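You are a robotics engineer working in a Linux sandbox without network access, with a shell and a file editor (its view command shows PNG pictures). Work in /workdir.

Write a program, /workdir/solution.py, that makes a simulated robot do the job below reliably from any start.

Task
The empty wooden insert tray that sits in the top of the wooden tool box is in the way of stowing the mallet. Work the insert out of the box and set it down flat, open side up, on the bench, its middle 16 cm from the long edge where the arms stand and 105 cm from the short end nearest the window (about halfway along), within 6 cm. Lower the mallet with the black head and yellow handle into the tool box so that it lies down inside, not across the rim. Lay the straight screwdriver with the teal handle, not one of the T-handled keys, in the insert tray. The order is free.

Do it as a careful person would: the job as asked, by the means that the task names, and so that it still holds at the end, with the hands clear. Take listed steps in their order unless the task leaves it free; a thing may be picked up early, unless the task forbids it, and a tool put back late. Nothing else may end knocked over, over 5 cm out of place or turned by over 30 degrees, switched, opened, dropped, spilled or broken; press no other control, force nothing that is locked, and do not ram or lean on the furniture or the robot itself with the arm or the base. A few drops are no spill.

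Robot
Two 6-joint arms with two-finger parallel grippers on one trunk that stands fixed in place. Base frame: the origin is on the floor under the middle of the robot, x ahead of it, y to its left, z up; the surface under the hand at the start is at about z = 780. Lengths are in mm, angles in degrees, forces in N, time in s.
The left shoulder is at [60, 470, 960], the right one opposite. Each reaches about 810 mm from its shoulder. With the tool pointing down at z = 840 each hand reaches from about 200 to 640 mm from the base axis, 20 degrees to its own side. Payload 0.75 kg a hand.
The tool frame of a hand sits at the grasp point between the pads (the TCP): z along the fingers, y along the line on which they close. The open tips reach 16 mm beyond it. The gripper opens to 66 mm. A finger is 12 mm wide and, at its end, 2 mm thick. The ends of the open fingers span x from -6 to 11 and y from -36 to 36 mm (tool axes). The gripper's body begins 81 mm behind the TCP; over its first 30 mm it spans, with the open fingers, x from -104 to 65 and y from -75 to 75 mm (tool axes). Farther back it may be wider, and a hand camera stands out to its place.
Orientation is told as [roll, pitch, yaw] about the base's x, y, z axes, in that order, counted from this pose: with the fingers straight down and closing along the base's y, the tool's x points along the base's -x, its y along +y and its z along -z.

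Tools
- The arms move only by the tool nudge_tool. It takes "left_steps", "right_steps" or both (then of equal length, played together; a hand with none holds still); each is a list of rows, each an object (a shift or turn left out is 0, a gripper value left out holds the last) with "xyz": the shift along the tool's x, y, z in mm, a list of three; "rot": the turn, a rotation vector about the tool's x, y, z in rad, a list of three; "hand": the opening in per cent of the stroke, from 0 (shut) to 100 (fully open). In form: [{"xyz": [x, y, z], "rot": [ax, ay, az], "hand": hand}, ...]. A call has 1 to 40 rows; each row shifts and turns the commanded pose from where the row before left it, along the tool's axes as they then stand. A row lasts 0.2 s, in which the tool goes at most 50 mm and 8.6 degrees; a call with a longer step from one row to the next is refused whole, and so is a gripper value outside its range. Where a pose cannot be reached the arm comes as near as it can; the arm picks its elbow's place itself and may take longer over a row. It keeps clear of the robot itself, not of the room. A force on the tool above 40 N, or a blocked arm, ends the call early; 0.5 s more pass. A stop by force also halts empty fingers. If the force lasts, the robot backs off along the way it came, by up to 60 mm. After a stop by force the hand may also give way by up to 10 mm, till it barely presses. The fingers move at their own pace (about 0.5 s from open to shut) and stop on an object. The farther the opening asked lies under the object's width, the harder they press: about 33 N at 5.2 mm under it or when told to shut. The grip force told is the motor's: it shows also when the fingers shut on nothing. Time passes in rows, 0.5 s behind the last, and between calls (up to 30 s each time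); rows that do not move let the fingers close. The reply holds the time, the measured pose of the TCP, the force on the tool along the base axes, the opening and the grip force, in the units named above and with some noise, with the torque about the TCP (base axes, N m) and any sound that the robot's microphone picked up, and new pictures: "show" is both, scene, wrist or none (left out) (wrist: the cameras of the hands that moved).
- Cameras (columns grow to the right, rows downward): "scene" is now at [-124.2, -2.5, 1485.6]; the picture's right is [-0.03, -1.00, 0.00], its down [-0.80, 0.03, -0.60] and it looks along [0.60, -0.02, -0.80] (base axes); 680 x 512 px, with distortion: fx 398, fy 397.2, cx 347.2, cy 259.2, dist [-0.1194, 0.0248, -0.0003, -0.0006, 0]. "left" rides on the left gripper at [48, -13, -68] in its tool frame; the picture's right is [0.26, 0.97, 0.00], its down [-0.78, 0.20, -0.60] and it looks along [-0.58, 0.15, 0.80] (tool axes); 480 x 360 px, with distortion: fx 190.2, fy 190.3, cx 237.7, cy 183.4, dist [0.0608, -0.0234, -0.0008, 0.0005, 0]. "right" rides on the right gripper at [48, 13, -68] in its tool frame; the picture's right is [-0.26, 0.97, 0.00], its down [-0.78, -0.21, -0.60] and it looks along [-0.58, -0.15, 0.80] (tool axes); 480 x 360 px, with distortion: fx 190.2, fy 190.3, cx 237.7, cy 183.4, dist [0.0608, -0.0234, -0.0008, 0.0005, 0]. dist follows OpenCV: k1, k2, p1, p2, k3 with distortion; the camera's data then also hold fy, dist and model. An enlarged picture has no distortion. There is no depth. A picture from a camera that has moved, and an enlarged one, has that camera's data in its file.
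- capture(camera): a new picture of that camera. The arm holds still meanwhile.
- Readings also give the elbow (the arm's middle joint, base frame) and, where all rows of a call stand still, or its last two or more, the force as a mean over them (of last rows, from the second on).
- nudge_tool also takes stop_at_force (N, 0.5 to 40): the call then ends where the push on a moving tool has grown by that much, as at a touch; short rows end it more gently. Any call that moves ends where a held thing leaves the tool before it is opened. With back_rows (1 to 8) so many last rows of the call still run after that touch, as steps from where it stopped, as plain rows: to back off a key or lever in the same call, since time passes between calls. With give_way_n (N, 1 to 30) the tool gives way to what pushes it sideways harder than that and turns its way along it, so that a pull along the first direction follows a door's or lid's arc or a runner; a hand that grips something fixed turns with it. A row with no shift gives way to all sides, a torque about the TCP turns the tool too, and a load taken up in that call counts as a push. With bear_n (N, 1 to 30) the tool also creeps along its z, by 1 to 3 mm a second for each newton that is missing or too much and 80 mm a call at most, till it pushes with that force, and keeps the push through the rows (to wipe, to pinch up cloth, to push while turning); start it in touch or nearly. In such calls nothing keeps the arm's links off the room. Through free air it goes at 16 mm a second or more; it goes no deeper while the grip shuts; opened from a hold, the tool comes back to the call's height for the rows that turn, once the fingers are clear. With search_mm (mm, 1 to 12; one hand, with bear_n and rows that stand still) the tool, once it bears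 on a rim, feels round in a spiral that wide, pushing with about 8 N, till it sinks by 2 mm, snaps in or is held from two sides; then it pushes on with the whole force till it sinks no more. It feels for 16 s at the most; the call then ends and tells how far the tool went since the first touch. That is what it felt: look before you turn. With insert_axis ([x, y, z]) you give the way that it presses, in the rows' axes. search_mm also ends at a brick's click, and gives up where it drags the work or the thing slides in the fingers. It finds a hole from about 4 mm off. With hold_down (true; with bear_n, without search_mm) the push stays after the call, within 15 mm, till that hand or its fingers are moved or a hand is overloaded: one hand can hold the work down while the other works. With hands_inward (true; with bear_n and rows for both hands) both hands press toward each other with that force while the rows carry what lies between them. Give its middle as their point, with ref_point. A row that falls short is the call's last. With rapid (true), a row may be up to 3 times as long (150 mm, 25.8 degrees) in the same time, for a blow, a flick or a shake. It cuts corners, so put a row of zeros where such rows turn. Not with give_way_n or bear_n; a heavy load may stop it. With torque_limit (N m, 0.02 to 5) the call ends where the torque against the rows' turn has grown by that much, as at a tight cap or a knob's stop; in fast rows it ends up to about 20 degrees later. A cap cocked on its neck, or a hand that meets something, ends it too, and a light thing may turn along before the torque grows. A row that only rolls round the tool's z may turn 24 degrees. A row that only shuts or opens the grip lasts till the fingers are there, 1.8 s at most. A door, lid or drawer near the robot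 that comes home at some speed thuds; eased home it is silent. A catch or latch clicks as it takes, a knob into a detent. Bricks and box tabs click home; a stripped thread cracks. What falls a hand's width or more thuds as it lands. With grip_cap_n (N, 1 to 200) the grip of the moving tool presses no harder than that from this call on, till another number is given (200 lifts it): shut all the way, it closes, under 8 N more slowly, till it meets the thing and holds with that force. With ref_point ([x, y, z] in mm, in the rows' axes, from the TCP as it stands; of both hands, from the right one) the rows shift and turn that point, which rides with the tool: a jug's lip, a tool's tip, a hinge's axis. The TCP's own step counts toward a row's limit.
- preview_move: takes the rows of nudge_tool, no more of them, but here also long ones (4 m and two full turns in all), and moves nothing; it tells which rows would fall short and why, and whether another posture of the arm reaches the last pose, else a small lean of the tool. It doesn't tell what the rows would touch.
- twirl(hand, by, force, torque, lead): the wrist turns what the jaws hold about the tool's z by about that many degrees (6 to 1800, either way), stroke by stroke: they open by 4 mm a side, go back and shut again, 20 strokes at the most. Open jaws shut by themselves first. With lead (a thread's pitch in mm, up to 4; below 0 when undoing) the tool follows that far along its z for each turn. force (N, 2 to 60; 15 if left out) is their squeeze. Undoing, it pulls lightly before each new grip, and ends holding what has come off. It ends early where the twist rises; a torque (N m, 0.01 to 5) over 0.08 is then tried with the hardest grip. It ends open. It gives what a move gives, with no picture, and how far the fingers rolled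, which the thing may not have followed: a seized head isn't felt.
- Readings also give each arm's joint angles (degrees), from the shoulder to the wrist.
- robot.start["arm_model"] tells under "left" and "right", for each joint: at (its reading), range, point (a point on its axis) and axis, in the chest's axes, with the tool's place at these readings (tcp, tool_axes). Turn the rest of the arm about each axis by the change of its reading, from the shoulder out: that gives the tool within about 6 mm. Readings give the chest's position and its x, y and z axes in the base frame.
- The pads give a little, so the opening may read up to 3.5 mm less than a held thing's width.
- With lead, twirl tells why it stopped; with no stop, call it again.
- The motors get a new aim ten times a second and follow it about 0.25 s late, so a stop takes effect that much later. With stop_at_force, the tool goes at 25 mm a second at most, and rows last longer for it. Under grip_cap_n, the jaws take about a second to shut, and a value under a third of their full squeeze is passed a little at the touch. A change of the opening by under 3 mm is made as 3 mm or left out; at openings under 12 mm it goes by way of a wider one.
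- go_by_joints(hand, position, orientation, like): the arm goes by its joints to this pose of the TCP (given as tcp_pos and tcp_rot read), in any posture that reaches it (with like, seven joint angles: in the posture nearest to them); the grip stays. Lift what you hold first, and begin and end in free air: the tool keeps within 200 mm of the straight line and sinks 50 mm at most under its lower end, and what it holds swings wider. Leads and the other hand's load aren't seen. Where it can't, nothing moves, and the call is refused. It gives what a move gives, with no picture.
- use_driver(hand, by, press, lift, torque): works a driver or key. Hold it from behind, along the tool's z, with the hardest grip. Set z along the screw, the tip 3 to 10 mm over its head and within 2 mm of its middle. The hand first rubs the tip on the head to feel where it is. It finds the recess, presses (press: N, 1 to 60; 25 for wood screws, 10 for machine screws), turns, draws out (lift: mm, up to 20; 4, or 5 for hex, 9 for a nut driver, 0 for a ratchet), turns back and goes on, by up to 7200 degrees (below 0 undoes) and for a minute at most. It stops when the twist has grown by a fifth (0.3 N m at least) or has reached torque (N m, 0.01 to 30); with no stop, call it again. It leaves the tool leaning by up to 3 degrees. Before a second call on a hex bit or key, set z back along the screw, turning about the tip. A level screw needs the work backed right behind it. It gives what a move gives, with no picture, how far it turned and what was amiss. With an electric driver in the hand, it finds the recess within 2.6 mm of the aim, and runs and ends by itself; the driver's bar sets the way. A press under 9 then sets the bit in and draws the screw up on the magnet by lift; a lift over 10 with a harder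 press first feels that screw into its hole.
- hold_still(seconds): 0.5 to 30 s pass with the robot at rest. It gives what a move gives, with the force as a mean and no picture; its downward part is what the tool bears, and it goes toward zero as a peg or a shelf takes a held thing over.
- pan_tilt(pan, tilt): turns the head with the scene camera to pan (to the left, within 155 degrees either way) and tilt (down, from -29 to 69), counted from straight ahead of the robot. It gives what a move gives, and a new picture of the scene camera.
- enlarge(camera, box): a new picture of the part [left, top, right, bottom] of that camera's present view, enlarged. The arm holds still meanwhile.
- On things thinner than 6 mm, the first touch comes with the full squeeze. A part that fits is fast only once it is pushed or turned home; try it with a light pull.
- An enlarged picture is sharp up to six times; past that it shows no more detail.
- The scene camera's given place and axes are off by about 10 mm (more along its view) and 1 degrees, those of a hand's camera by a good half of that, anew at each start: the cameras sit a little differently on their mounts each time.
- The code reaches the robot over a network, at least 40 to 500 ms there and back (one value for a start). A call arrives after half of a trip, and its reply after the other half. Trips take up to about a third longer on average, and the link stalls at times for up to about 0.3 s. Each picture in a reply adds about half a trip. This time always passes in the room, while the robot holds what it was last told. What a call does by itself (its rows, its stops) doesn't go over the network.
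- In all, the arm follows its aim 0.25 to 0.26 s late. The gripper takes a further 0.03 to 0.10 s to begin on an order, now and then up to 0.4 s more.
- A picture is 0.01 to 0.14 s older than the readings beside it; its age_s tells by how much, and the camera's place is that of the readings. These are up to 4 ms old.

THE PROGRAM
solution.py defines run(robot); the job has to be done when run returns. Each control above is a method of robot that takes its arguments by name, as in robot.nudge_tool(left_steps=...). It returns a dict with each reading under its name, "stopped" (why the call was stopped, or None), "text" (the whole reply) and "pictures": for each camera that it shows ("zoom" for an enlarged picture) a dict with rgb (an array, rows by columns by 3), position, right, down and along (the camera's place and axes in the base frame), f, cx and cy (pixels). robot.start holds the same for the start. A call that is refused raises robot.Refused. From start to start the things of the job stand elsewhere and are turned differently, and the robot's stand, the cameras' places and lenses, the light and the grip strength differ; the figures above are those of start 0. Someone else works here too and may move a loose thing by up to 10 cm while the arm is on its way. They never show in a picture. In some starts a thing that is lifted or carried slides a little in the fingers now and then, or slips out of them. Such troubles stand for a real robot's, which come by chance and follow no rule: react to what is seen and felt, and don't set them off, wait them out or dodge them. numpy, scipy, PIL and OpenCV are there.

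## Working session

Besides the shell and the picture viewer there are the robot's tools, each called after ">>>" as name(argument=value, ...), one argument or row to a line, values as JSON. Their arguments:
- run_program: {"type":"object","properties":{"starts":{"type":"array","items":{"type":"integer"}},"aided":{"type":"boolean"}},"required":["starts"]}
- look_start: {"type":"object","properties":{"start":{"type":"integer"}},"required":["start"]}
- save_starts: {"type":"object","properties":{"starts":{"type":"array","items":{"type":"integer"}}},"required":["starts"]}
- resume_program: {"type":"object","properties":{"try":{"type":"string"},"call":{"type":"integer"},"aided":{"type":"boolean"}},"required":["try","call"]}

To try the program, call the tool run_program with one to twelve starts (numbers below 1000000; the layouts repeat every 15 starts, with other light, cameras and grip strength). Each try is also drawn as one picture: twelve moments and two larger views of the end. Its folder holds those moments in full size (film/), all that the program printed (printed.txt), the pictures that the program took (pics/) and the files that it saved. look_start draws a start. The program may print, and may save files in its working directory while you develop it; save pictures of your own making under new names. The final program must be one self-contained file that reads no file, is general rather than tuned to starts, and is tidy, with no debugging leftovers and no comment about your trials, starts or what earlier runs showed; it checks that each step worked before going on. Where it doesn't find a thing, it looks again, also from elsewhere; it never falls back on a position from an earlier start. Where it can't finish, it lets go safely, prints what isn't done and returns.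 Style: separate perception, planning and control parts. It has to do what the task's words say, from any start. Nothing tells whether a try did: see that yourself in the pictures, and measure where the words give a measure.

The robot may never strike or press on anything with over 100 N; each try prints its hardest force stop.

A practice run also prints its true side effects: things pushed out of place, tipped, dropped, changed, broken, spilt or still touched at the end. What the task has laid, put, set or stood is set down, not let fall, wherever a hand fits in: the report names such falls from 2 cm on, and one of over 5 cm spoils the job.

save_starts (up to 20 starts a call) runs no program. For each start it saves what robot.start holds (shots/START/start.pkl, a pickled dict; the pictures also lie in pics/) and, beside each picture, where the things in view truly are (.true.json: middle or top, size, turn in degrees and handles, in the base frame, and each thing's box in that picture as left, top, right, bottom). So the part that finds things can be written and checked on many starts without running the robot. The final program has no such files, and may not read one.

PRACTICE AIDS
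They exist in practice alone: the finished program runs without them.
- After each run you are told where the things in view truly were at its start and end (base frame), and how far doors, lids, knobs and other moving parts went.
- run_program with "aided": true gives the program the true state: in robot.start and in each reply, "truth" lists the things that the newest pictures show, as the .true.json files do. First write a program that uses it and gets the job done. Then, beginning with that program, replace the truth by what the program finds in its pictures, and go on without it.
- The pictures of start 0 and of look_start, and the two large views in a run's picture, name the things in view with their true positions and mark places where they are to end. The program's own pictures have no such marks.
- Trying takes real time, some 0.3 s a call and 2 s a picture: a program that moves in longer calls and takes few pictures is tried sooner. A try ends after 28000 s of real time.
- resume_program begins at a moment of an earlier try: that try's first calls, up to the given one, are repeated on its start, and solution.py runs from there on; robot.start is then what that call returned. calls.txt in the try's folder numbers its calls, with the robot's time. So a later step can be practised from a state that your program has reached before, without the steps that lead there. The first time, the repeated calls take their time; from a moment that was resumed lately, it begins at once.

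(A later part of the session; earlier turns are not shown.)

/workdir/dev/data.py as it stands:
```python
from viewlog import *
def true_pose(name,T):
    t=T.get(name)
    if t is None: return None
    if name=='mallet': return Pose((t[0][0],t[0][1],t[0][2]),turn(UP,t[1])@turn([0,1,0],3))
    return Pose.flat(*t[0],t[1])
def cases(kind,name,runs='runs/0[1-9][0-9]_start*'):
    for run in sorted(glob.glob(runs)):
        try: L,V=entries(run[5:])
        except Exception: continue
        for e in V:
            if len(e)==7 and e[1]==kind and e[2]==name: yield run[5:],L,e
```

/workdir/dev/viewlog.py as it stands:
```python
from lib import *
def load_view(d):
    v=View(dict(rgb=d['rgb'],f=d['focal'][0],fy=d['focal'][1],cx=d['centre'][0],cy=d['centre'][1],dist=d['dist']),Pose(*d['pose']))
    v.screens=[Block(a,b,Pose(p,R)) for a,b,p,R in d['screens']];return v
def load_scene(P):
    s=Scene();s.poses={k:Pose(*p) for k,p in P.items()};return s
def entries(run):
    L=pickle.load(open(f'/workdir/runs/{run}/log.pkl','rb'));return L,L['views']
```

View /workdir/runs/021_start109/film.png

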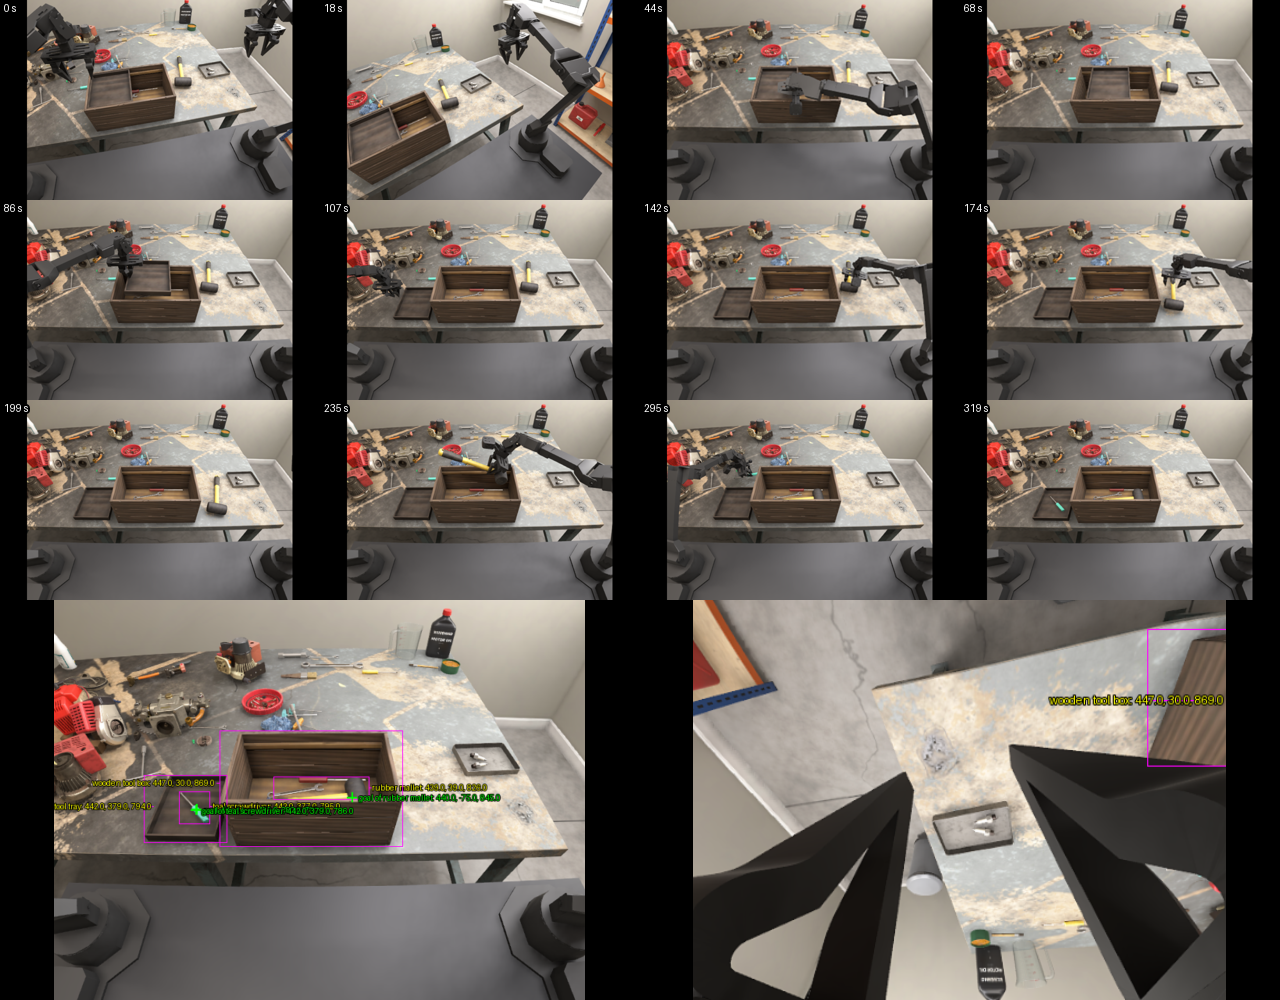

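```bash
cd /workdir && sed -n '/^\[7[0-9]\]/,/^\[10[0-3]\]/p' runs/021_start109/dbg.txt | cut -c1-200 | head -40; echo; grep -n "screwdriver\|viewpoint\|move" runs/021_start111/dbg.txt | cut -c1-170 | head -40
```

```text
[70] feel -0.8 r [ 523.2 -291. 801.1] x-14 t12>-147 off [-1. -1.1 -1.5] 0.6 lead [ 3.5 7. 27.7] F [20. 5. -7.] w 19.5
[72] move1 r [ 510.8 -299.5 868.3] x-14 t11>-147 off [-1.3 2.6 -3.2] 0.3 lead [ 8.4 3.8 31.8] F [-2. 0. -9.] w 45.6
[73] move2 r [ 300. -519.9 1149.7] x180 t0>-180 off [ 8. -1. 9.1] 1.3 lead [-1. 4.6 20.5] F [ 0. -0. -9.] w 45.6
[74] locate tray True [441.8 379. 780. ] 0.0
[75] locate mallet True [ 470.5 -278.4 809. ] -11.0
[76] locate screwdriver True [645.5 317.8 789. ] 91.1
[76] pick r mallet_picks 0.39 [ 531.6 -290.3 798.3] x169 t10>169 (3s)
[78] move2 r [ 519.7 -288. 867.2] x169 t10>169 off [-6.4 2.1 -3.7] 1.3 lead [ 8.1 3.4 11.7] F [-15. -6. 1.] w 65.9
[79] byhand mallet True [-2.8 -5.6 -3.7] [-0.9 2.9 2.7] [ 385.4 -287.1 809. ] -11.7
[79] pick r mallet_picks 0.55 [ 442.6 -298.9 798.3] x168 t10>168 (2s)
[80] move1 r [ 430.7 -296.4 867.2] x168 t10>168 off [ 0.8 -2.8 -1.1] 0.5 lead [ 2.9 4.8 21.1] F [14. 7. -3.] w 65.9
[81] byhand mallet True [-2.8 -5.6 -0.7] [-1.2 3. 2.7] [ 387.6 -288.3 809. ] -11.9
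[84] move1 r [ 438.6 -299.1 833.8] x168 t10>168 off [ 1.4 -0. -0.5] 0.4 lead [1.9 3. 8.6] F [-2. 0. 3.] w 62.0
[86] STOP row 6 (right hand): changed l
[86] feel 0.1 r [ 444.7 -300.3 798.3] x168 t10>168 off [-2.9 -0.8 -0.2] 0.8 lead [0. 0. 0.] F [ 1. 0. -3.] w 61.6
[87] touch [ 442.6 -300.8 798.1] F [-1. 0. 15.]
[88] STOP row 1 (right hand): passed its limit at 40 N (the readings are from after the
[88] jaws 0 -> 40.2 F [-2. -0. -2.] grip 0.0 dz -0.5
[90] move1 r [ 432.8 -297.8 867.2] x168 t10>168 off [ 1. -0.6 -5.3] 0.3 lead [ 4.2 10. 13.9] F [-2. -2. -9.] w 62.0
Trying again: the fingers missed the mallet.
[91] move2 r [ 300. -519.9 1149.7] x180 t0>-180 off [-3.3 5.5 5.4] 0.8 lead [3.4 2.2 4.6] F [ 1. 0. -9.] w 62.0
[92] locate tray True [441.8 378.9 780. ] -0.1
[93] locate mallet True [ 387.2 -293.5 809.6] -13.7
[94] locate screwdriver True [645.5 317.9 789. ] 91.1
[94] pick r mallet_picks 0.44 [ 443.2 -307.2 798.3] x166 t5>166 (2s)
[96] move2 r [ 437.3 -305.7 868.1] x166 t5>166 off [ 1.1 -3.8 -4.9] 1.3 lead [ 2. 6.6 -3.1] F [-8. -2. 2.] w 65.9
[97] byhand mallet True [-2.8 -5.6 -0.3] [-0.9 2.9 2.7] [ 384.8 -297.6 809. ] -15.0
[99] move1 r [ 437.4 -311.7 833.6] x165 t5>165 off [-1.4 0.1 1.9] 0.3 lead [-1.8 4.7 -6.3] F [3. 3. 7.] w 62.0
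[101] feel 0.2 r [ 440.5 -312.5 797.7] x165 t5>165 off [-0.3 -0.4 0.1] 0.2 lead [-1.5 4.6 -6.2] F [-1. 0. 8.] w 62.0

1:[1] move1 l [ 300.2 520. 1150. ] x180 t0>-180 off [-1.7 -0.1 -1.6] 0.9 lead [4.2 0.6 2.5] F [-10. -2. -11.] w 65.9
2:[6] move1 r [ 300.2 -520. 1150. ] x180 t0>-180 off [-0.7 -3.2 0.4] 1.0 lead [3.4 2.8 0.5] F [-10. 3. -10.] w 65.9
12:[15] locate screwdriver False
13:[16] locate screwdriver False
14:[17] locate screwdriver False
15:[18] locate screwdriver False
16:[18] viewpoint l 119
17:[18] viewpoint r 94
18:[20] move1 l [523.8 345.8 980. ] x105 t0>-180 off [-1.7 -0.5 -4. ] 1.3 lead [ 3.3 -2. -0.2] F [-20. 6. -4.] w 65.9
20:[21] locate screwdriver False
21:[21] viewpoint l 26
22:[21] viewpoint r 42
23:[22] move1 l [ 300.2 520. 1150. ] x180 t0>-180 off [ 1.3 0.8 -2.1] 1.2 lead [-1.6 -1.8 11. ] F [ 1. 0. -9.] w 65.9
24:[24] move1 r [ 446.6 -366.5 980. ] x57 t20>-165 off [-2.3 2.7 -3.8] 1.1 lead [ 4.8 3.1 -0.7] F [-11. -4. -0.] w 65.9
25:[25] locate screwdriver False
26:[25] viewpoint l 26
27:[25] viewpoint r 19
28:[26] move1 r [ 300.2 -520. 1150. ] x180 t0>-180 off [ 6.2 -1.8 -3. ] 1.3 lead [-4.3 4.2 10.1] F [ 3. 1. -6.] w 65.9
29:[28] move1 l [320. 320. 980.] x150 t0>-180 off [-2.5 0.5 3. ] 0.9 lead [ 0.2 -2. -5.5] F [ 2. -0. 7.] w 65.9
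31:[29] locate screwdriver False
32:[29] viewpoint l 9
33:[29] viewpoint r 19
34:[30] move1 l [ 300.2 520. 1150. ] x180 t0>-180 off [ 3.6 -2.2 -2.6] 0.9 lead [1.7 0.5 4.7] F [-10. -3. -11.] w 65.9
35:[32] move1 r [ 399.6 -130.6 980. ] x-75 t0>-180 off [-3.5 2.7 2. ] 1.2 lead [ 2.5 3.7 -4.2] F [-12. -14. -5.] w 65.9
37:[33] locate screwdriver False
38:[33] viewpoint l 9
39:[33] viewpoint r 10
40:[35] move2 r [ 540.2 -470. 980. ] x-42 t20>180 off [-1.2 3.1 -4. ] 1.1 lead [ 4.4 -2. 0.7] F [-14. -1. -2.] w 65.9
42:[36] locate screwdriver False
44:[38] move2 r [354.5 -31.9 998.1] x-180 t35>-180 off [-3.5 -3.1 3.9] 1.4 lead [ 3.9 4. -5.8] F [ -7. -15. -3.] w 65.9
47:[42] move1 r [365.7 -31.6 982.6] x-180 t35>-180 off [0.3 1.5 0.6] 0.5 lead [ 3.6 2.4 -0.7] F [-5. -9. -2.] w 40.0
53:[50] move1 r [353.1 -90.9 998.5] x-179 t36>-178 off [ 2.9 -1.2 -13.6] 1.5 lead [-0.1 3.1 25.8] F [ 2. 1. -9.] w 26.6
54:[51] move2 r [ 300.2 -520. 1150. ] x180 t0>-180 off [ 0.5 -4. 1. ] 1.7 lead [ 1. 4.9 15.3] F [ -9. 4. -11.] w 26.6
57:[54] locate screwdriver False
58:[55] locate screwdriver False
59:[56] locate screwdriver False
60:[57] locate screwdriver False
61:[57] viewpoint l 119
62:[57] viewpoint r 94
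63:[59] move1 l [523.8 345.8 980. ] x105 t0>-180 off [-0.7 -1.6 -0.1] 1.0 lead [ 1.3 -0.3 -2.3] F [-19. 6. -5.] w 65.9
```

```bash
cd /workdir && cat src/70_control.py src/36_observer.py
```

```text
# ----------------------------------------------------------------------------
# Control
# ----------------------------------------------------------------------------

class Setback(Exception):
    """A step did not work out."""


class Link:
    """The robot, with the last reply that held readings."""

    def __init__(self, robot):
        self.robot, self.reply = robot, robot.start

    def call(self, control, **arguments):
        try:
            reply = getattr(self.robot, control)(**arguments)
        except self.robot.Refused as refusal:
            raise Setback(f"{control} was refused: {refusal}") from refusal
        if "left_tcp_pos" in reply:
            self.reply = reply
        return reply


SHOULDER_PLAY, ELBOW_PLAY = 0.0018, 0.55  # degrees that friction holds back: per mm of reach, and in all
REVERSAL = 0.2


def against_friction(model, track, drive):
    """Aims that draw the tool along a track of read poses: shoulder and elbow lead by what their friction holds back.

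    The drive tells, from -1 to 1, which way these two joints were last driven; the one at the end is returned too.
    """
    angles = model.joints(track.p, track.R)[0][:, 1:3]
    aims = []
    for pose, change in zip(track.poses(), np.diff(angles, axis=0, prepend=angles[:1])):
        drive = np.clip(drive + change / REVERSAL, -1, 1)
        reach = np.linalg.norm((pose.p - model.shoulder)[:2])
        aims.append(model.swung(pose, drive[0] * SHOULDER_PLAY * reach, drive[1] * ELBOW_PLAY))
    return aims, drive


class Arm:
    """Moves one arm to true tool poses. Its soft joints trail the aim, so the aim keeps the lead that it has."""

    MAX_ROWS = 40
    BRISK, CAREFUL, FEELING = (36.0, 8.0), (20.0, 6.0), (5.0, 1.5)
    TOUCH, BEARING, PROBE, MOST_LEAD = 12.0, 4.0, 8.0, 80.0

    def __init__(self, link, model):
        self.link, self.model, self.side = link, model, model.side
        self.aim, self.drive = self.read, np.zeros(2)

    @property
    def read(self):
        return read_pose(self.link.reply, self.side)

    @property
    def tool(self):
        return self.model.tool(self.link.reply)

    @property
    def opening(self):
        return self.model.opening(self.link.reply)

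    def nudge(self, rows, **options):
        return self.link.call("nudge_tool", **{self.side + "_steps": rows}, **options)

    def pause(self, show):
        """Holds still for a moment; returns the readings and the pictures asked for."""
        return self.nudge([{}], show=show)

    def set_jaws(self, opening):
        self.nudge([{"hand": float(np.clip(100 * opening / STROKE, 0, 100))}, {}])

    def steer(self, poses, pace, **options):
        """Moves through the poses; returns why the robot stopped on the way, or None."""
        start = self.read
        track = Track([start] + [Pose(*self.model.as_read(pose.p, pose.R)) for pose in poses], *pace)
        aims, drive = against_friction(self.model, track, self.drive)
        lead = Pose(self.aim.p - aims[0].p, self.aim.R @ aims[0].R.T) if self.aim.gap(start)[0] < self.MOST_LEAD else Pose()
        aims = Track([self.aim] + [aim.led(lead) for aim in aims[1:]], 1.25 * pace[0], 1.05 * pace[1]).poses()
        for first in range(0, len(aims) - 1, self.MAX_ROWS):
            part = aims[first:first + self.MAX_ROWS + 1]
            steps = [(a.inverse() @ b).six() for a, b in zip(part, part[1:])]
            rows = [{"xyz": step[:3].tolist(), "rot": np.radians(step[3:]).tolist()} for step in steps]
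            stopped = self.nudge(rows, **options)["stopped"]
            if stopped:
                self.aim, self.drive = self.read, np.zeros(2)
                return stopped
            self.aim = part[-1]
        self.drive = drive
        return None

    def move(self, poses, pace=CAREFUL, within=None):
        """Moves through free air and, if asked, corrects till the tool is within so many mm of the last pose."""
        for _ in range(4):
            stopped = self.steer(poses, pace)
            if stopped:
                raise Setback(f"the {self.side} arm stopped: {stopped}")
            distance, angle = self.tool.gap(poses[-1])
            if distance < (within or 40.0) and angle < (within or 40.0) / 2:
                return
            poses = poses[-1:]
        if distance > 20:
            raise Setback(f"the {self.side} arm did not get where it should")

    def feel(self, target, beyond=0.0):
        """Goes straight to a pose, and on by beyond, till something bears; returns how far it stayed short.

        Friction in the joints can feel like a touch, so only what also stops short, unguarded steps counts.
        """
        way, stalls = unit(target.p - self.tool.p), 0

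        def short():
            return (target.p - self.tool.p) @ way

        for _ in range(10):
            before = short()
            if before < 3.0 or stalls == 2:
                break
            self.steer([self.tool.toward(target, min(1.0, self.PROBE / before))], self.FEELING)
            stalls = stalls + 1 if before - short() < 2.0 else 0
            if not stalls:
                self.steer([target.shifted(beyond * way)], self.FEELING, stop_at_force=self.TOUCH)
        return short()

    def touch_down(self):
        """Creeps straight down till the tool bears lightly on what is just below it."""
        before = self.read
        self.nudge([{}] * 6, bear_n=self.BEARING, insert_axis=(self.aim.R.T @ -UP).tolist())
        self.aim = self.aim.shifted(self.read.p - before.p)


# ----------------------------------------------------------------------------
# Perception: keeping the scene and the cameras' errors up to date
# ----------------------------------------------------------------------------

HEAD_ERROR = (10, 10, 20, 1, 1, 1)
MOUNT_ERROR = (4, 4, 4, 0.5, 0.5, 0.5)
HAND_ERROR, HAND_DRIFT = (8, 8, 8, 3, 3, 3), (3, 3, 3, 1.5, 1.5, 1.5)
LYING_DRIFT = (6, 6, 0, 0, 0, 2)
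FAINT_PAINT, CLEAR_TOOL, SURE_TOOL = 0.22, 0.48, 0.65


class Observer:
    """Turns the robot's replies into views, and views into the poses of the things."""

    def __init__(self, models, scene):
        self.models, self.scene = models, scene
        self.head_error = Pose()

    def view(self, reply, camera):
        screens = list(STAND_BLOCKS)
        for side, model in self.models.items():
            screens += model.fingers(reply) + (model.links(reply) if side != camera else [])
        picture = reply["pictures"][camera]
        if camera == "scene":
            return View(picture, told_pose(picture) @ self.head_error, screens)
        return View(picture, self.models[camera].tool(reply) @ self.models[camera].camera, screens)

    def enlarged(self, view, picture):
        """The view of an enlarged part of a view of the head's camera."""
        told = view.pose @ self.head_error.inverse()
        return View(picture, view.pose @ told.inverse() @ told_pose(picture), placed(view.screens, view.pose))

    def landmarks(self, view, held=()):
        """The edges of the box and the tray that show in a view."""
        blocks = self.scene.blocks() + list(held)
        return np.concatenate([visible_pieces(view, self.scene.poses[name].apply(pieces), Pose(), blocks)
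                               for name, pieces in (("box", BOX.pieces), ("tray", TRAY.pieces)) if name in self.scene.poses])

    def calibrate_mount(self, side, replies):
        """Finds where a hand's camera sits by its pictures of the fingers."""
        model = self.models[side]
        measures = [(self.view(reply, side),
                     lambda x, p=edge_pieces(finger_edges(side, model.opening(reply)), 8): model.camera.led(Pose.small(x)).local(p))
                    for reply in replies]
        x, score, _ = fit_edges(measures, MOUNT_ERROR, 300)
        if score > GOOD_FIT:
            model.camera = model.camera.led(Pose.small(x))

    def calibrate_hand(self, side, reply, sigma=HAND_DRIFT, held=()):
        """Finds where a hand truly is by what its camera sees of the box and the tray; tells whether it could."""
        model, view = self.models[side], self.view(reply, side)
        tool, pieces = model.tool(reply), self.landmarks(view, held)
        if len(pieces) < 12:
            return False
        x, score, _ = fit_edges([(view, lambda x: (tool @ Pose.small(x) @ model.camera).local(pieces))], sigma, 400)
        if score > GOOD_FIT:
            model.correct(reply, tool @ Pose.small(x))
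        return score > GOOD_FIT

    def calibrate_head(self, reply, box_sigma):
        """Fits the error of the head's camera along with the box's pose; returns how well the edges fit."""
        view, box = self.view(reply, "scene"), self.scene.poses["box"]
        pieces = box.local(self.landmarks(view))
        if len(pieces) < 30:
            return 0.0

        def moved(x):
            return box @ Pose.flat(x[6], x[7], 0, x[8])

        x, score, _ = fit_edges([(view, lambda x: (view.pose @ Pose.small(x)).local(moved(x).apply(pieces)))],
                                (*HEAD_ERROR, *box_sigma), 400)
        self.head_error = self.head_error @ Pose.small(x)
        self.move_box(moved(x))
        return score

    def calibrate(self, reply, start):
        """Finds the box in a reply's head picture, and by it the errors of that camera and of the hands."""
        trials = []
        for guess in box_guesses([self.view(reply, "scene")]):
            self.head_error, self.scene.poses = Pose(), {"box": guess}
            trials.append((self.calibrate_head(reply, (15, 15, 2)), self.head_error, self.scene.poses))
        score, self.head_error, self.scene.poses = max(trials, key=lambda trial: trial[0])
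        if score < 0.45:
            self.head_error, self.scene.poses = Pose(), {}
            return False
        self.locate_tray([self.view(reply, "scene")])
        self.calibrate_head(reply, (5, 5, 0.5))
        offsets = [self.models[side].tool(start).p - read_pose(start, side).p
                   for side in SIDES if self.calibrate_hand(side, start, HAND_ERROR)]
        if offsets:
            shift = np.sum(offsets, axis=0) / (len(offsets) + 0.2) * [1, 1, 0]
            self.move_box(self.scene.poses["box"].shifted(-shift))
            self.calibrate_head(reply, (0.1, 0.1, 0.5))
            for model in self.models.values():
                model.offset = np.zeros(3)
                self.calibrate_hand(model.side, start, HAND_DRIFT)
        return True

    def move_box(self, box):
        """Gives the box a new pose; what lies in it goes along."""
        motion = box @ self.scene.poses["box"].inverse()
        inside = {name: motion @ pose for name, pose in self.scene.others("box").items() if self.scene.holds("box", pose.p)}
        self.scene.poses.update(inside, box=box)

    def locate(self, name, views, held=()):
        """Brings a thing's pose up to date; tells whether it was seen. Held blocks may hide parts of it."""
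        method = {"box": self.locate_box, "tray": self.locate_tray, "mallet": self.locate_mallet,
                  "screwdriver": self.locate_screwdriver}[name]
        return method(views, list(held))

    def locate_box(self, views, held=()):
        def fit(guess, sigma):
            self.move_box(guess)
            return fit_shape(views, BOX, self.scene.blocks("box") + list(held), guess, sigma)

        known = self.scene.poses["box"]
        box = best_fit([fit(known, LYING_DRIFT)], 0.62) or best_fit(
            [fit(guess, (12, 12, 0, 0, 0, 2)) for guess in [known] + box_guesses(views)], 0.5)
        self.move_box(box or known)
        return box is not None

    def locate_tray(self, views, held=()):
        others = self.scene.blocks("tray") + list(held)

        def fit(guesses, sigma=LYING_DRIFT, least=GOOD_FIT):
            return best_fit([fit_shape(views, TRAY, others, guess, sigma) for guess in guesses if guess], least)

        tray = None
        if "tray" in self.scene.poses and not self.scene.tray_seated:
            tray = fit([self.scene.poses["tray"]])
        tray = (tray or fit([find_seated_tray(views, self.scene.poses["box"])], (1, 3, 0, 0, 0, 0.4), 0.45)
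                or fit(tray_guesses(views, others)))
        if tray:
            self.scene.poses["tray"] = tray
        return tray is not None

    def sights(self, name, views, held=()):
        blocks = [block.grown(1.5) for block in self.scene.blocks(name) + list(held)]
        return [(view, view.sight(blocks)) for view in views]

    def candidates(self, name, sights):
        """Different poses that a tool may have by its paint, each on the floor under it, the likeliest first."""
        finder, found = FINDERS[name], []
        rough = [self.scene.poses[name]] if name in self.scene.poses else []
        for floor in [BENCH_Z] + ([self.scene.poses["tray"].p[2] + TRAY_WALL] if self.scene.tray_seated else []):
            rough += [pose for pose, _ in finder.search(sights, floor)]
        fits = [finder.refit(sights, pose, self.scene.floor_under((pose @ finder.middle).p), 4.0) for pose in rough]
        for pose, score in sorted(fits, key=lambda fit: -fit[1]):
            if score > FAINT_PAINT and all(sum(pose.gap(other)) > 25 for other in found):
                found.append(pose)
        return found

    def suspects(self, name, view):
        """The middles of the handles of what might be a tool in a view."""
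        return [(pose @ FINDERS[name].middle).p for pose in self.candidates(name, self.sights(name, [view]))]

    def fit_mallet(self, views, held, sigma, pivot=None):
        """The mallet's pose, free by sigma about the pivot or else its middle; None if it doesn't show."""
        sights, others = self.sights("mallet", views, held), self.scene.blocks("mallet") + list(held)

        def confirm(guess):
            return MALLET_FINDER.confirm(sights, others, guess, sigma, Pose(pivot or (guess @ MALLET_FINDER.middle).p))

        known = [self.scene.poses["mallet"]] if "mallet" in self.scene.poses else []
        rough = best_fit([confirm(guess) for guess in known + self.candidates("mallet", sights)[:3]], 0.3)
        least = SURE_TOOL if self.scene.lies_in("mallet", "box") else CLEAR_TOOL
        return rough and best_fit([confirm(rough @ Pose((along, 0, 0))) for along in (0, -12, 12)], least)

    def locate_mallet(self, views, held=()):
        mallet = self.fit_mallet(views, held, LYING_DRIFT)
        if mallet:
            self.scene.poses["mallet"] = mallet
        return mallet is not None

    def locate_by_hand(self, name, side, reply):
        """Finds a tool with a hand's camera alone. What keeps the mallet from lying flat on the bench is that hand's error."""
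        view, tool = self.view(reply, side), self.models[side].tool(reply)
        if name != "mallet":
            return self.locate(name, [view])
        mallet = self.fit_mallet([view], (), HAND_ERROR, tuple(tool.p))
        if mallet and not self.scene.holds("box", mallet.p, BOX_WALL):
            level = lying_mallet(0, 0, mallet.yaw)
            motion = Pose(tool.p, level.R @ mallet.R.T) @ Pose(-tool.p)
            motion = motion.shifted(UP * (level.p[2] - motion.apply(mallet.p)[2]))
            distance, angle = tool.gap(motion @ tool)
            if distance > 25 or angle > 12:
                return False
            self.models[side].correct(reply, motion @ tool)
            mallet = motion @ mallet
        if mallet:
            self.scene.poses["mallet"] = mallet
        return mallet is not None

    def locate_screwdriver(self, views, held=()):
        """A screwdriver is told from the keys by its outline and by the blade that goes on in line with its handle."""
        sights, others = self.sights("screwdriver", views, held), self.scene.blocks("screwdriver") + list(held)
        known = self.scene.poses.get("screwdriver")
        options = []
        for handle, way in itertools.product(self.candidates("screwdriver", sights), (0, 180)):
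            pose, blade = with_blade(sights, handle @ Pose.flat(0, 0, 0, way))
            if known is not None and sum(pose.gap(known)) < 35 and blade < 0:
                blade = 0.8
            if blade > CLEAR_TOOL:
                pose, score = DRIVER_FINDER.confirm(sights, others, pose, (5, 3, 0, 0, 0, 2.5), pose @ Pose((30, 0, 0)))
                options.append((pose, score * blade))
        driver = best_fit(options, CLEAR_TOOL)
        if driver:
            self.scene.poses["screwdriver"] = driver
        return driver is not None

    def held_tray(self, views, tool, held):
        """Where the held tray is in the tool frame, starting from where it is thought to be."""
        fit = fit_shape(views, TRAY, self.scene.blocks("tray"), tool @ held, (6, 4, 6, 3, 4, 1.5), starts=300)
        return tool.inverse() @ (best_fit([fit], 0.45) or tool @ held)

    def held_tool(self, name, views, tool, held):
        """Where a held tool is in the tool frame, and the hand's true pose, by views from the head and from that hand.

        A tool can slide between the pads and swing about the line on which they close. The hand's camera
        tells how it may lie; the head's camera decides between these, and shows the hand's error.
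        """
        finder, others, before = FINDERS[name], self.scene.blocks(name), tool @ held
        pinch = Pose(before.apply(held.inverse().p * [1, 0, 0]), tool.R)
        sights, shaft = self.sights(name, views[:1]), Pose(tool.p, before.R)

        def surprise(start, end):
            distance, angle = pinch.gap(end @ start.inverse() @ pinch)
            return 0.006 * distance + 0.004 * angle

        fits = [fit_shape(views[1:], finder.shape, others, before, (2, 1, 2, 2, 1.5, 1.5), pinch)]
        for swing, slide in itertools.product(range(-30, 31, 10), (0, -12, 12)):
            guess = pinch @ Pose(R=turn([0, 1, 0], swing)) @ pinch.inverse() @ before @ Pose((slide, 0, 0))
            fits.append(fit_shape(views[1:], finder.shape, others, guess, (5, 0.7, 3, 2, 3, 1), pinch, 100))
        fits = [(pose, score - surprise(before, pose)) for pose, score in fits if score] + [(before, 0.45)]
        options = []
        for pose, score in fits[:1] + sorted(fits, key=lambda fit: -fit[1]):
            if len(options) < 4 and all(sum(pose.gap(option[1])) > 8 for option in options):
                seen, clarity = finder.confirm(sights, others, pose, (5, 5, 5, 0, 2, 3), shaft)
                clarity = clarity - surprise(pose, seen)
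                options.append((score + max(clarity, 0.3) + 0.1 * (not options), pose, seen if clarity > 0.5 else pose))
        _, pose, seen = max(options, key=lambda option: option[0])
        return tool.inverse() @ pose, seen @ pose.inverse() @ tool
```

```bash
cd /workdir && cat dev/sv.py && cat src/34_tools.py && python dev/sv.py 021_start111 21 29; grep -n "locate screwdriver True" -B4 runs/021_start111/dbg.txt | cut -c1-170 | head -20
```

```text
# usage: sv.py run call[:viewindex] ...   draws logged views with the estimate (red) and the truth (green)
from viewlog import *
def outline_pts(name,pose):
    if name in('box','tray'): return pose.apply(BOX_PIECES if name=='box' else TRAY_PIECES).reshape(-1,3)
    f=MALLET_FINDER if name=='mallet' else DRIVER_FINDER
    return pose.apply(np.concatenate([f.whole.centres]+([np.outer(np.linspace(35,120,9),(1,0,0))] if name!='mallet' else [])))
if __name__=='__main__':
    ims=[];run=None
    for a in sys.argv[1:]:
        if 'start' in a: run=a;L,V=entries(run);continue
        n,_,k=a.partition(':');e=[e for e in V if e[0]==int(n) and e[2]!='box'] or [e for e in V if e[0]==int(n)]
        e=e[-1];v=load_view(e[3][int(k or -1)]);s=load_scene(e[4]);sets=[]
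        if e[2] in s.poses: sets.append((outline_pts(e[2],s.poses[e[2]]),(0,0,255)))
        im=draw(v,sets,1);im=cv2.resize(im,(480,360));cv2.putText(im,f'{run[4:]} {a} {e[1]} {e[2]}',(4,14),0,.45,(255,0,255),1);ims.append(im)
    while len(ims)%3: ims.append(ims[0]*0)
    cv2.imwrite('view/a.png',np.vstack([np.hstack(ims[i:i+3]) for i in range(0,len(ims),3)]))
# ----------------------------------------------------------------------------
# Perception: the mallet and the screwdriver
# ----------------------------------------------------------------------------

YELLOW, DARK, TEAL = range(3)
TOOL_AREA = ((STAND_FRONT, 920.0), (-760.0, 760.0))


class Silhouette:
    """Spots along the outline of a thing made of painted rods, where its paint should stand out from what is beside it.

    Each rod is (start, end, radius, paint, the ends that stand free).
    """

    def __init__(self, rods):
        rows = []
        for start, end, radius, paint, free_ends in rods:
            start, end = np.array(start, float), np.array(end, float)
            axis, count = unit(end - start), max(1, round(np.linalg.norm(end - start) / 12))
            for share, side, gap in itertools.product((np.arange(count) + 0.5) / count, (-1, 1), (0.25, 0.7)):
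                rows.append((*(start + share * (end - start)), *axis, side * radius, 0, side, 0, gap * radius, paint))
            for (way, point), side, gap in itertools.product(((-1, start), (1, end)), (-0.4, 0.4), (0.3, 0.7, 1.3)):
                bulge = way * radius * (way in free_ends)
                rows.append((*point, *axis, side * radius, bulge, 0, way, gap * min(radius, 12), paint))
        rows = np.array(rows)
        self.centres, self.axes, self.paint = rows[:, :3], rows[:, 3:6], rows[:, 11].astype(int)
        self.side, self.bulge, self.out_side, self.out_along, self.gap = rows[:, 6:11].T[..., None]

    def contrasts(self, view, sight, positions, turns):
        """For each pose and spot, how well the paint stands out (-1 to 1), and whether the spot is in sight."""
        turns = (view.pose.R.T @ turns).transpose(0, 2, 1)
        centres, axes = self.centres @ turns + view.pose.local(positions)[:, None], self.axes @ turns
        rays = unit(centres)
        across = np.cross(axes, rays)
        sine = np.linalg.norm(across, axis=-1, keepdims=True) + 1e-6
        across /= sine
        slant = np.minimum(np.sqrt(np.maximum(1 - sine ** 2, 0)) / sine, 1.5)
        edge = centres + self.side * across + self.bulge * slant * axes
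        outward = (self.out_side * across + self.out_along * axes) * np.maximum(self.gap, 1.5 * centres[..., 2:] / view.focal[0])
        values, seen = [], True
        for q in (edge - outward, edge + outward):
            uv = view.pixels(q)
            seen = seen & view.within(sight, q, uv)
            values.append(view.sample(view.paints, uv)[:, np.arange(len(self.paint)), self.paint])
        step = values[0] - values[1]
        return step / (0.8 + np.abs(step)), seen

    def scores(self, sights, positions, turns):
        """From 0 to 1, how well the thing shows at each pose in some (view, sight) pairs."""
        total, count = 0.0, 0.25 * len(self.paint)
        for view, sight in sights:
            contrast, seen = self.contrasts(view, sight, positions, turns)
            total, count = total + (contrast * seen).sum(axis=1), count + seen.sum(axis=1)
        return total / count

    def share_seen(self, sights, pose):
        return np.any([self.contrasts(*pair, pose.p[None], pose.R[None])[1] for pair in sights], axis=0).mean()

    def fit(self, sights, frame, offset, sigma, rounds=6, count=160):
        """Shifts and turns the frame along its own axes, by about sigma, till the thing at that offset shows best."""
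        rng = np.random.default_rng(0)
        sigma = np.array(sigma, float)
        mean, spread = np.zeros(6), np.diag((sigma > 0) * 1.0)
        for _ in range(rounds):
            steps = mean + rng.normal(size=(count, 6)) @ spread.T * (sigma > 0)
            steps[0] = mean
            turns = frame.R @ Rotation.from_rotvec(np.radians((steps * sigma)[:, 3:])).as_matrix()
            scores = self.scores(sights, frame.apply((steps * sigma)[:, :3]) + turns @ offset.p, turns @ offset.R)
            best = steps[np.argsort(0.003 * (steps ** 2).sum(axis=1) - scores)[:count // 8]]
            mean, spread = best.mean(axis=0), 1.2 * np.linalg.cholesky(np.cov(best.T) + 1e-3 * np.eye(6))
        pose = frame @ Pose.small(mean * sigma) @ offset
        return pose, float(self.scores(sights, pose.p[None], pose.R[None])[0])


def along_x(part, paint, free_ends=()):
    return (part[0], 0, 0), (part[1], 0, 0), part[2], paint, free_ends


class ToolFinder:
    """Finds a tool that lies level: roughly by the paint of its handle, then exactly by its outline."""

    CLEAR_PAINT = 0.28

    def __init__(self, rods, parts, lying, lookalikes):
        self.whole, self.handle, self.lying = Silhouette(rods), Silhouette(rods[:1]), lying
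        self.shape, self.lookalikes = Turnery(parts), lookalikes
        start, end, self.radius, self.paint, _ = rods[0]
        self.span = start[0], end[0]
        self.middle = Pose((np.mean(self.span), 0, 0))

    def seeds(self, view, sight, z, count=30):
        """Points on a level, a handle's width apart, that are richest in the handle's paint."""
        xs, ys = np.meshgrid(np.arange(*TOOL_AREA[0], 3.0), np.arange(*TOOL_AREA[1], 3.0))
        points = np.dstack([xs, ys, np.full_like(xs, z)])
        q = view.pose.local(points)
        uv = view.pixels(q)
        paint = np.tanh(0.4 * view.sample(view.paints, uv)[..., self.paint]) * view.within(sight, q, uv)
        rich = cv2.GaussianBlur(paint, (0, 0), self.radius / 6) - cv2.GaussianBlur(paint, (0, 0), self.radius / 1.2)
        seeds = []
        while len(seeds) < count and rich.max() > 0.06:
            row, column = np.unravel_index(rich.argmax(), rich.shape)
            seeds.append(points[row, column])
            cv2.circle(rich, (int(column), int(row)), 11, 0.0, -1)
        return np.reshape(seeds, (-1, 3))

    def guesses(self, sights, floor):
        """Rough poses, the likeliest first."""
        level = self.lying(0, 0, 0, floor)
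        seeds = np.concatenate([self.seeds(*pair, (level @ self.middle).p[2]) for pair in sights])
        yaws = np.arange(0, 180, 6.0)
        spins = np.array([turn(UP, yaw) @ level.R for yaw in yaws])
        options = []
        for seed in seeds:
            yaw = yaws[self.handle.scores(sights, seed - spins @ self.middle.p, spins).argmax()]
            poses = [self.lying(*(seed - direction(way) * along)[:2], way, floor)
                     for way in (yaw, yaw + 180) for along in np.arange(*self.span, 8.0)]
            scores = self.whole.scores(sights, np.array([p.p for p in poses]), np.array([p.R for p in poses]))
            options.append((scores.max(), poses[scores.argmax()]))
        return [pose for score, pose in sorted(options, key=lambda option: -option[0]) if score > 0.1]

    def refit(self, sights, pose, floor, spread=6.0):
        pose = self.lying(*pose.p[:2], pose.yaw, floor)
        frame = Pose.flat(*(pose @ self.middle).p, pose.yaw)
        return self.whole.fit(sights, frame, frame.inverse() @ pose, (1.5 * spread, spread, 0, 0, 0, 0.7 * spread))

    def search(self, sights, floor):
        """Different (pose, score) pairs, the best first, enough to hold the tool besides its lookalikes."""
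        found = []
        for guess in self.guesses(sights, floor):
            if len(found) <= self.lookalikes and all((guess @ self.middle).gap(pose @ self.middle)[0] > 30 for pose, _ in found):
                found.append(self.refit(sights, guess, floor))
        return sorted(found, key=lambda fit: -fit[1])

    def confirm(self, sights, others, guess, sigma, pivot):
        """Fits the outline in the view that shows most of it; returns the pose, and how well outline and paint show."""
        view, sight = max(sights, key=lambda pair: len(self.shape.shown(pair[0], guess, others)))
        pose, edges = fit_shape([view], self.shape, others, guess, sigma, pivot, 200)
        paint = self.whole.scores([(view, sight)], pose.p[None], pose.R[None])[0]
        return pose, (edges or 0.0) * float(np.clip(paint / self.CLEAR_PAINT, 0, 1))


MALLET_FINDER = ToolFinder([along_x(SHAFT, YELLOW), along_x(GRIP, DARK), along_x(CAP, YELLOW, (1,)),
                            ((0, -HEAD_HALF, 0), (0, HEAD_HALF, 0), HEAD_RADIUS, DARK, (-1, 1))], MALLET_PARTS, lying_mallet, 2)
DRIVER_FINDER = ToolFinder([along_x(HANDLE, TEAL, (-1, 1))], DRIVER_PARTS, lying_driver, 6)
FINDERS = {"mallet": MALLET_FINDER, "screwdriver": DRIVER_FINDER}


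def blade_scores(view, sight, positions, turns):
    """From 0 to 1, how clearly a thin rod shows on each stretch of the blade and not past its tip; -1 where it is hidden."""
    line = np.outer(np.r_[np.linspace(BLADE[0] + 3, BLADE[1] - 10, 36), BLADE[1] + np.linspace(10, 28, 9)], (1, 0, 0))
    q = view.pose.local(line @ turns.transpose(0, 2, 1) + positions[:, None])
    aside = unit(np.cross(q[:, -1:] - q[:, :1], q)) * np.maximum(BLADE[2] + 1.5, 2.0 * q[..., 2:] / view.focal[0])
    left, middle, right = (view.sample(view.shade, view.pixels(q + side * aside)).mean(axis=-1).reshape(-1, 5, 9)
                           for side in (-1, 0, 1))
    one, other = np.median(middle - left, axis=2), np.median(middle - right, axis=2)
    ridge = np.minimum(np.abs(one), np.abs(other)) * (one * other > 0)
    seen = view.within(sight, q, view.pixels(q)).reshape(-1, 5, 9).all(axis=2)
    weakest = np.maximum(np.where(seen, ridge, 1.0)[:, :4].min(axis=1) - (ridge * seen)[:, 4], 0)
    return np.where(seen[:, :4].sum(axis=1) >= 3, weakest / (weakest + 0.05), -1.0)


def with_blade(sights, handle):
    """The pose near a handle's at which handle and blade together show best, and the blade's score there."""
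    poses = [handle @ Pose.flat(0, aside, 0, swing) for aside in np.arange(-4, 4.1, 1.0) for swing in np.arange(-20, 20.1, 0.8)]
    positions, turns = np.array([pose.p for pose in poses]), np.array([pose.R for pose in poses])
    blades = np.max([blade_scores(*pair, positions, turns) for pair in sights], axis=0)
    best = np.argmax(DRIVER_FINDER.whole.scores(sights, positions, turns) + 0.5 * np.maximum(blades, 0))
    return poses[best], float(blades[best])


77-[68] viewpoint l 9
78-[68] viewpoint r 12
79-[69] move1 l [ 300.2 520. 1150. ] x180 t0>-180 off [ 0.7 -0.2 -1.7] 1.1 lead [2.1 0.6 4.3] F [-10. -3. -11.] w 65.9
80-[71] move1 r [ 460.2 -470. 980. ] x-120 t0>-180 off [-4.3 4.4 -1.3] 0.8 lead [ 5.9 1.2 13. ] F [-13. -0. -2.] w 65.5
81:[72] locate screwdriver True [830.2 0.2 789. ] 179.5
--
148-[138] locate tray True [389.7 323.8 780. ] -1.7
149-[139] locate mallet True [ 516.4 -339.9 809.6] -164.7
150-[140] locate screwdriver False
151-[141] locate screwdriver False
152:[142] locate screwdriver True [819.4 89.9 789. ] -173.9
--
202-[194] viewpoint l 14
203-[194] viewpoint r 15
204-[196] move1 r [ 475.9 -230. 1060. ] x-12 t20>-150 off [-2.1 -2.6 -0.2] 1.1 lead [-0.4 -0.4 -5.8] F [-13. -8. -6.] w 65.9
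205-[197] hand r [-3.5 -3.3 3.5] [-0.7 -0.5 3.1]
206:[197] locate screwdriver True [651.6 253.2 789. ] -146.2
207-[197] pick l driver_picks 0.24 [641.8 250.7 802.2] x-156 t31>-178
208-[198] move1 r [ 300.2 -520. 1150. ] x180 t0>-180 off [ 5.5 -3.9 0.1] 1.1 lead [-9.9 0.5 2.4] F [ 4. -0. -6.] w 65.9
209-[201] move2 l [610.5 249.6 853.4] x-156 t31>-178 off [ 0.8 -0.4 -4.8] 0.1 lead [ 6.4 -7.4 26.5] F [ 4. -2. -7.] w 65.9
```

```bash
cd /workdir && python dev/sv.py 021_start111 21 29 72 142 197 15 && cat dev/viewlog.py && cat dev/t30.py
```

```text
from lib import *
def load_view(d):
    v=View(dict(rgb=d['rgb'],f=d['focal'][0],fy=d['focal'][1],cx=d['centre'][0],cy=d['centre'][1],dist=d['dist']),Pose(*d['pose']))
    v.screens=[Block(a,b,Pose(p,R)) for a,b,p,R in d['screens']];return v
def load_scene(P):
    s=Scene();s.poses={k:Pose(*p) for k,p in P.items()};return s
def entries(run):
    L=pickle.load(open(f'/workdir/runs/{run}/log.pkl','rb'));return L,L['views']
from data import *
import time
seen=set()
for run,L,(n,kind,name,vs,P,a,T) in cases('locate','screwdriver'):
    if T[name] is None: continue
    views=[load_view(v) for v in vs];wrist=views[0].size[0]==480
    key=(run,T[name][0].round(-1).tobytes(),wrist and views[0].pose.p.round(-2).tobytes())
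    if key in seen: continue
    seen.add(key)
    sc=load_scene(P);ob=observer(L['start'],sc);t=true_pose(name,T)
    if not wrist: sc.poses.pop(name,None)
    t0=time.time();r=ob.locate(name,views)
    print(run[4:],n,'W' if wrist else 'H',r,(t.inverse()@sc.poses[name]).six()[[0,1,2,5]] if r else '',f'{time.time()-t0:.0f}s', '' if wrist else [int(np.linalg.norm(p-t.apply((42,0,0)))) for p in ob.suspects(name,views[0])])
```

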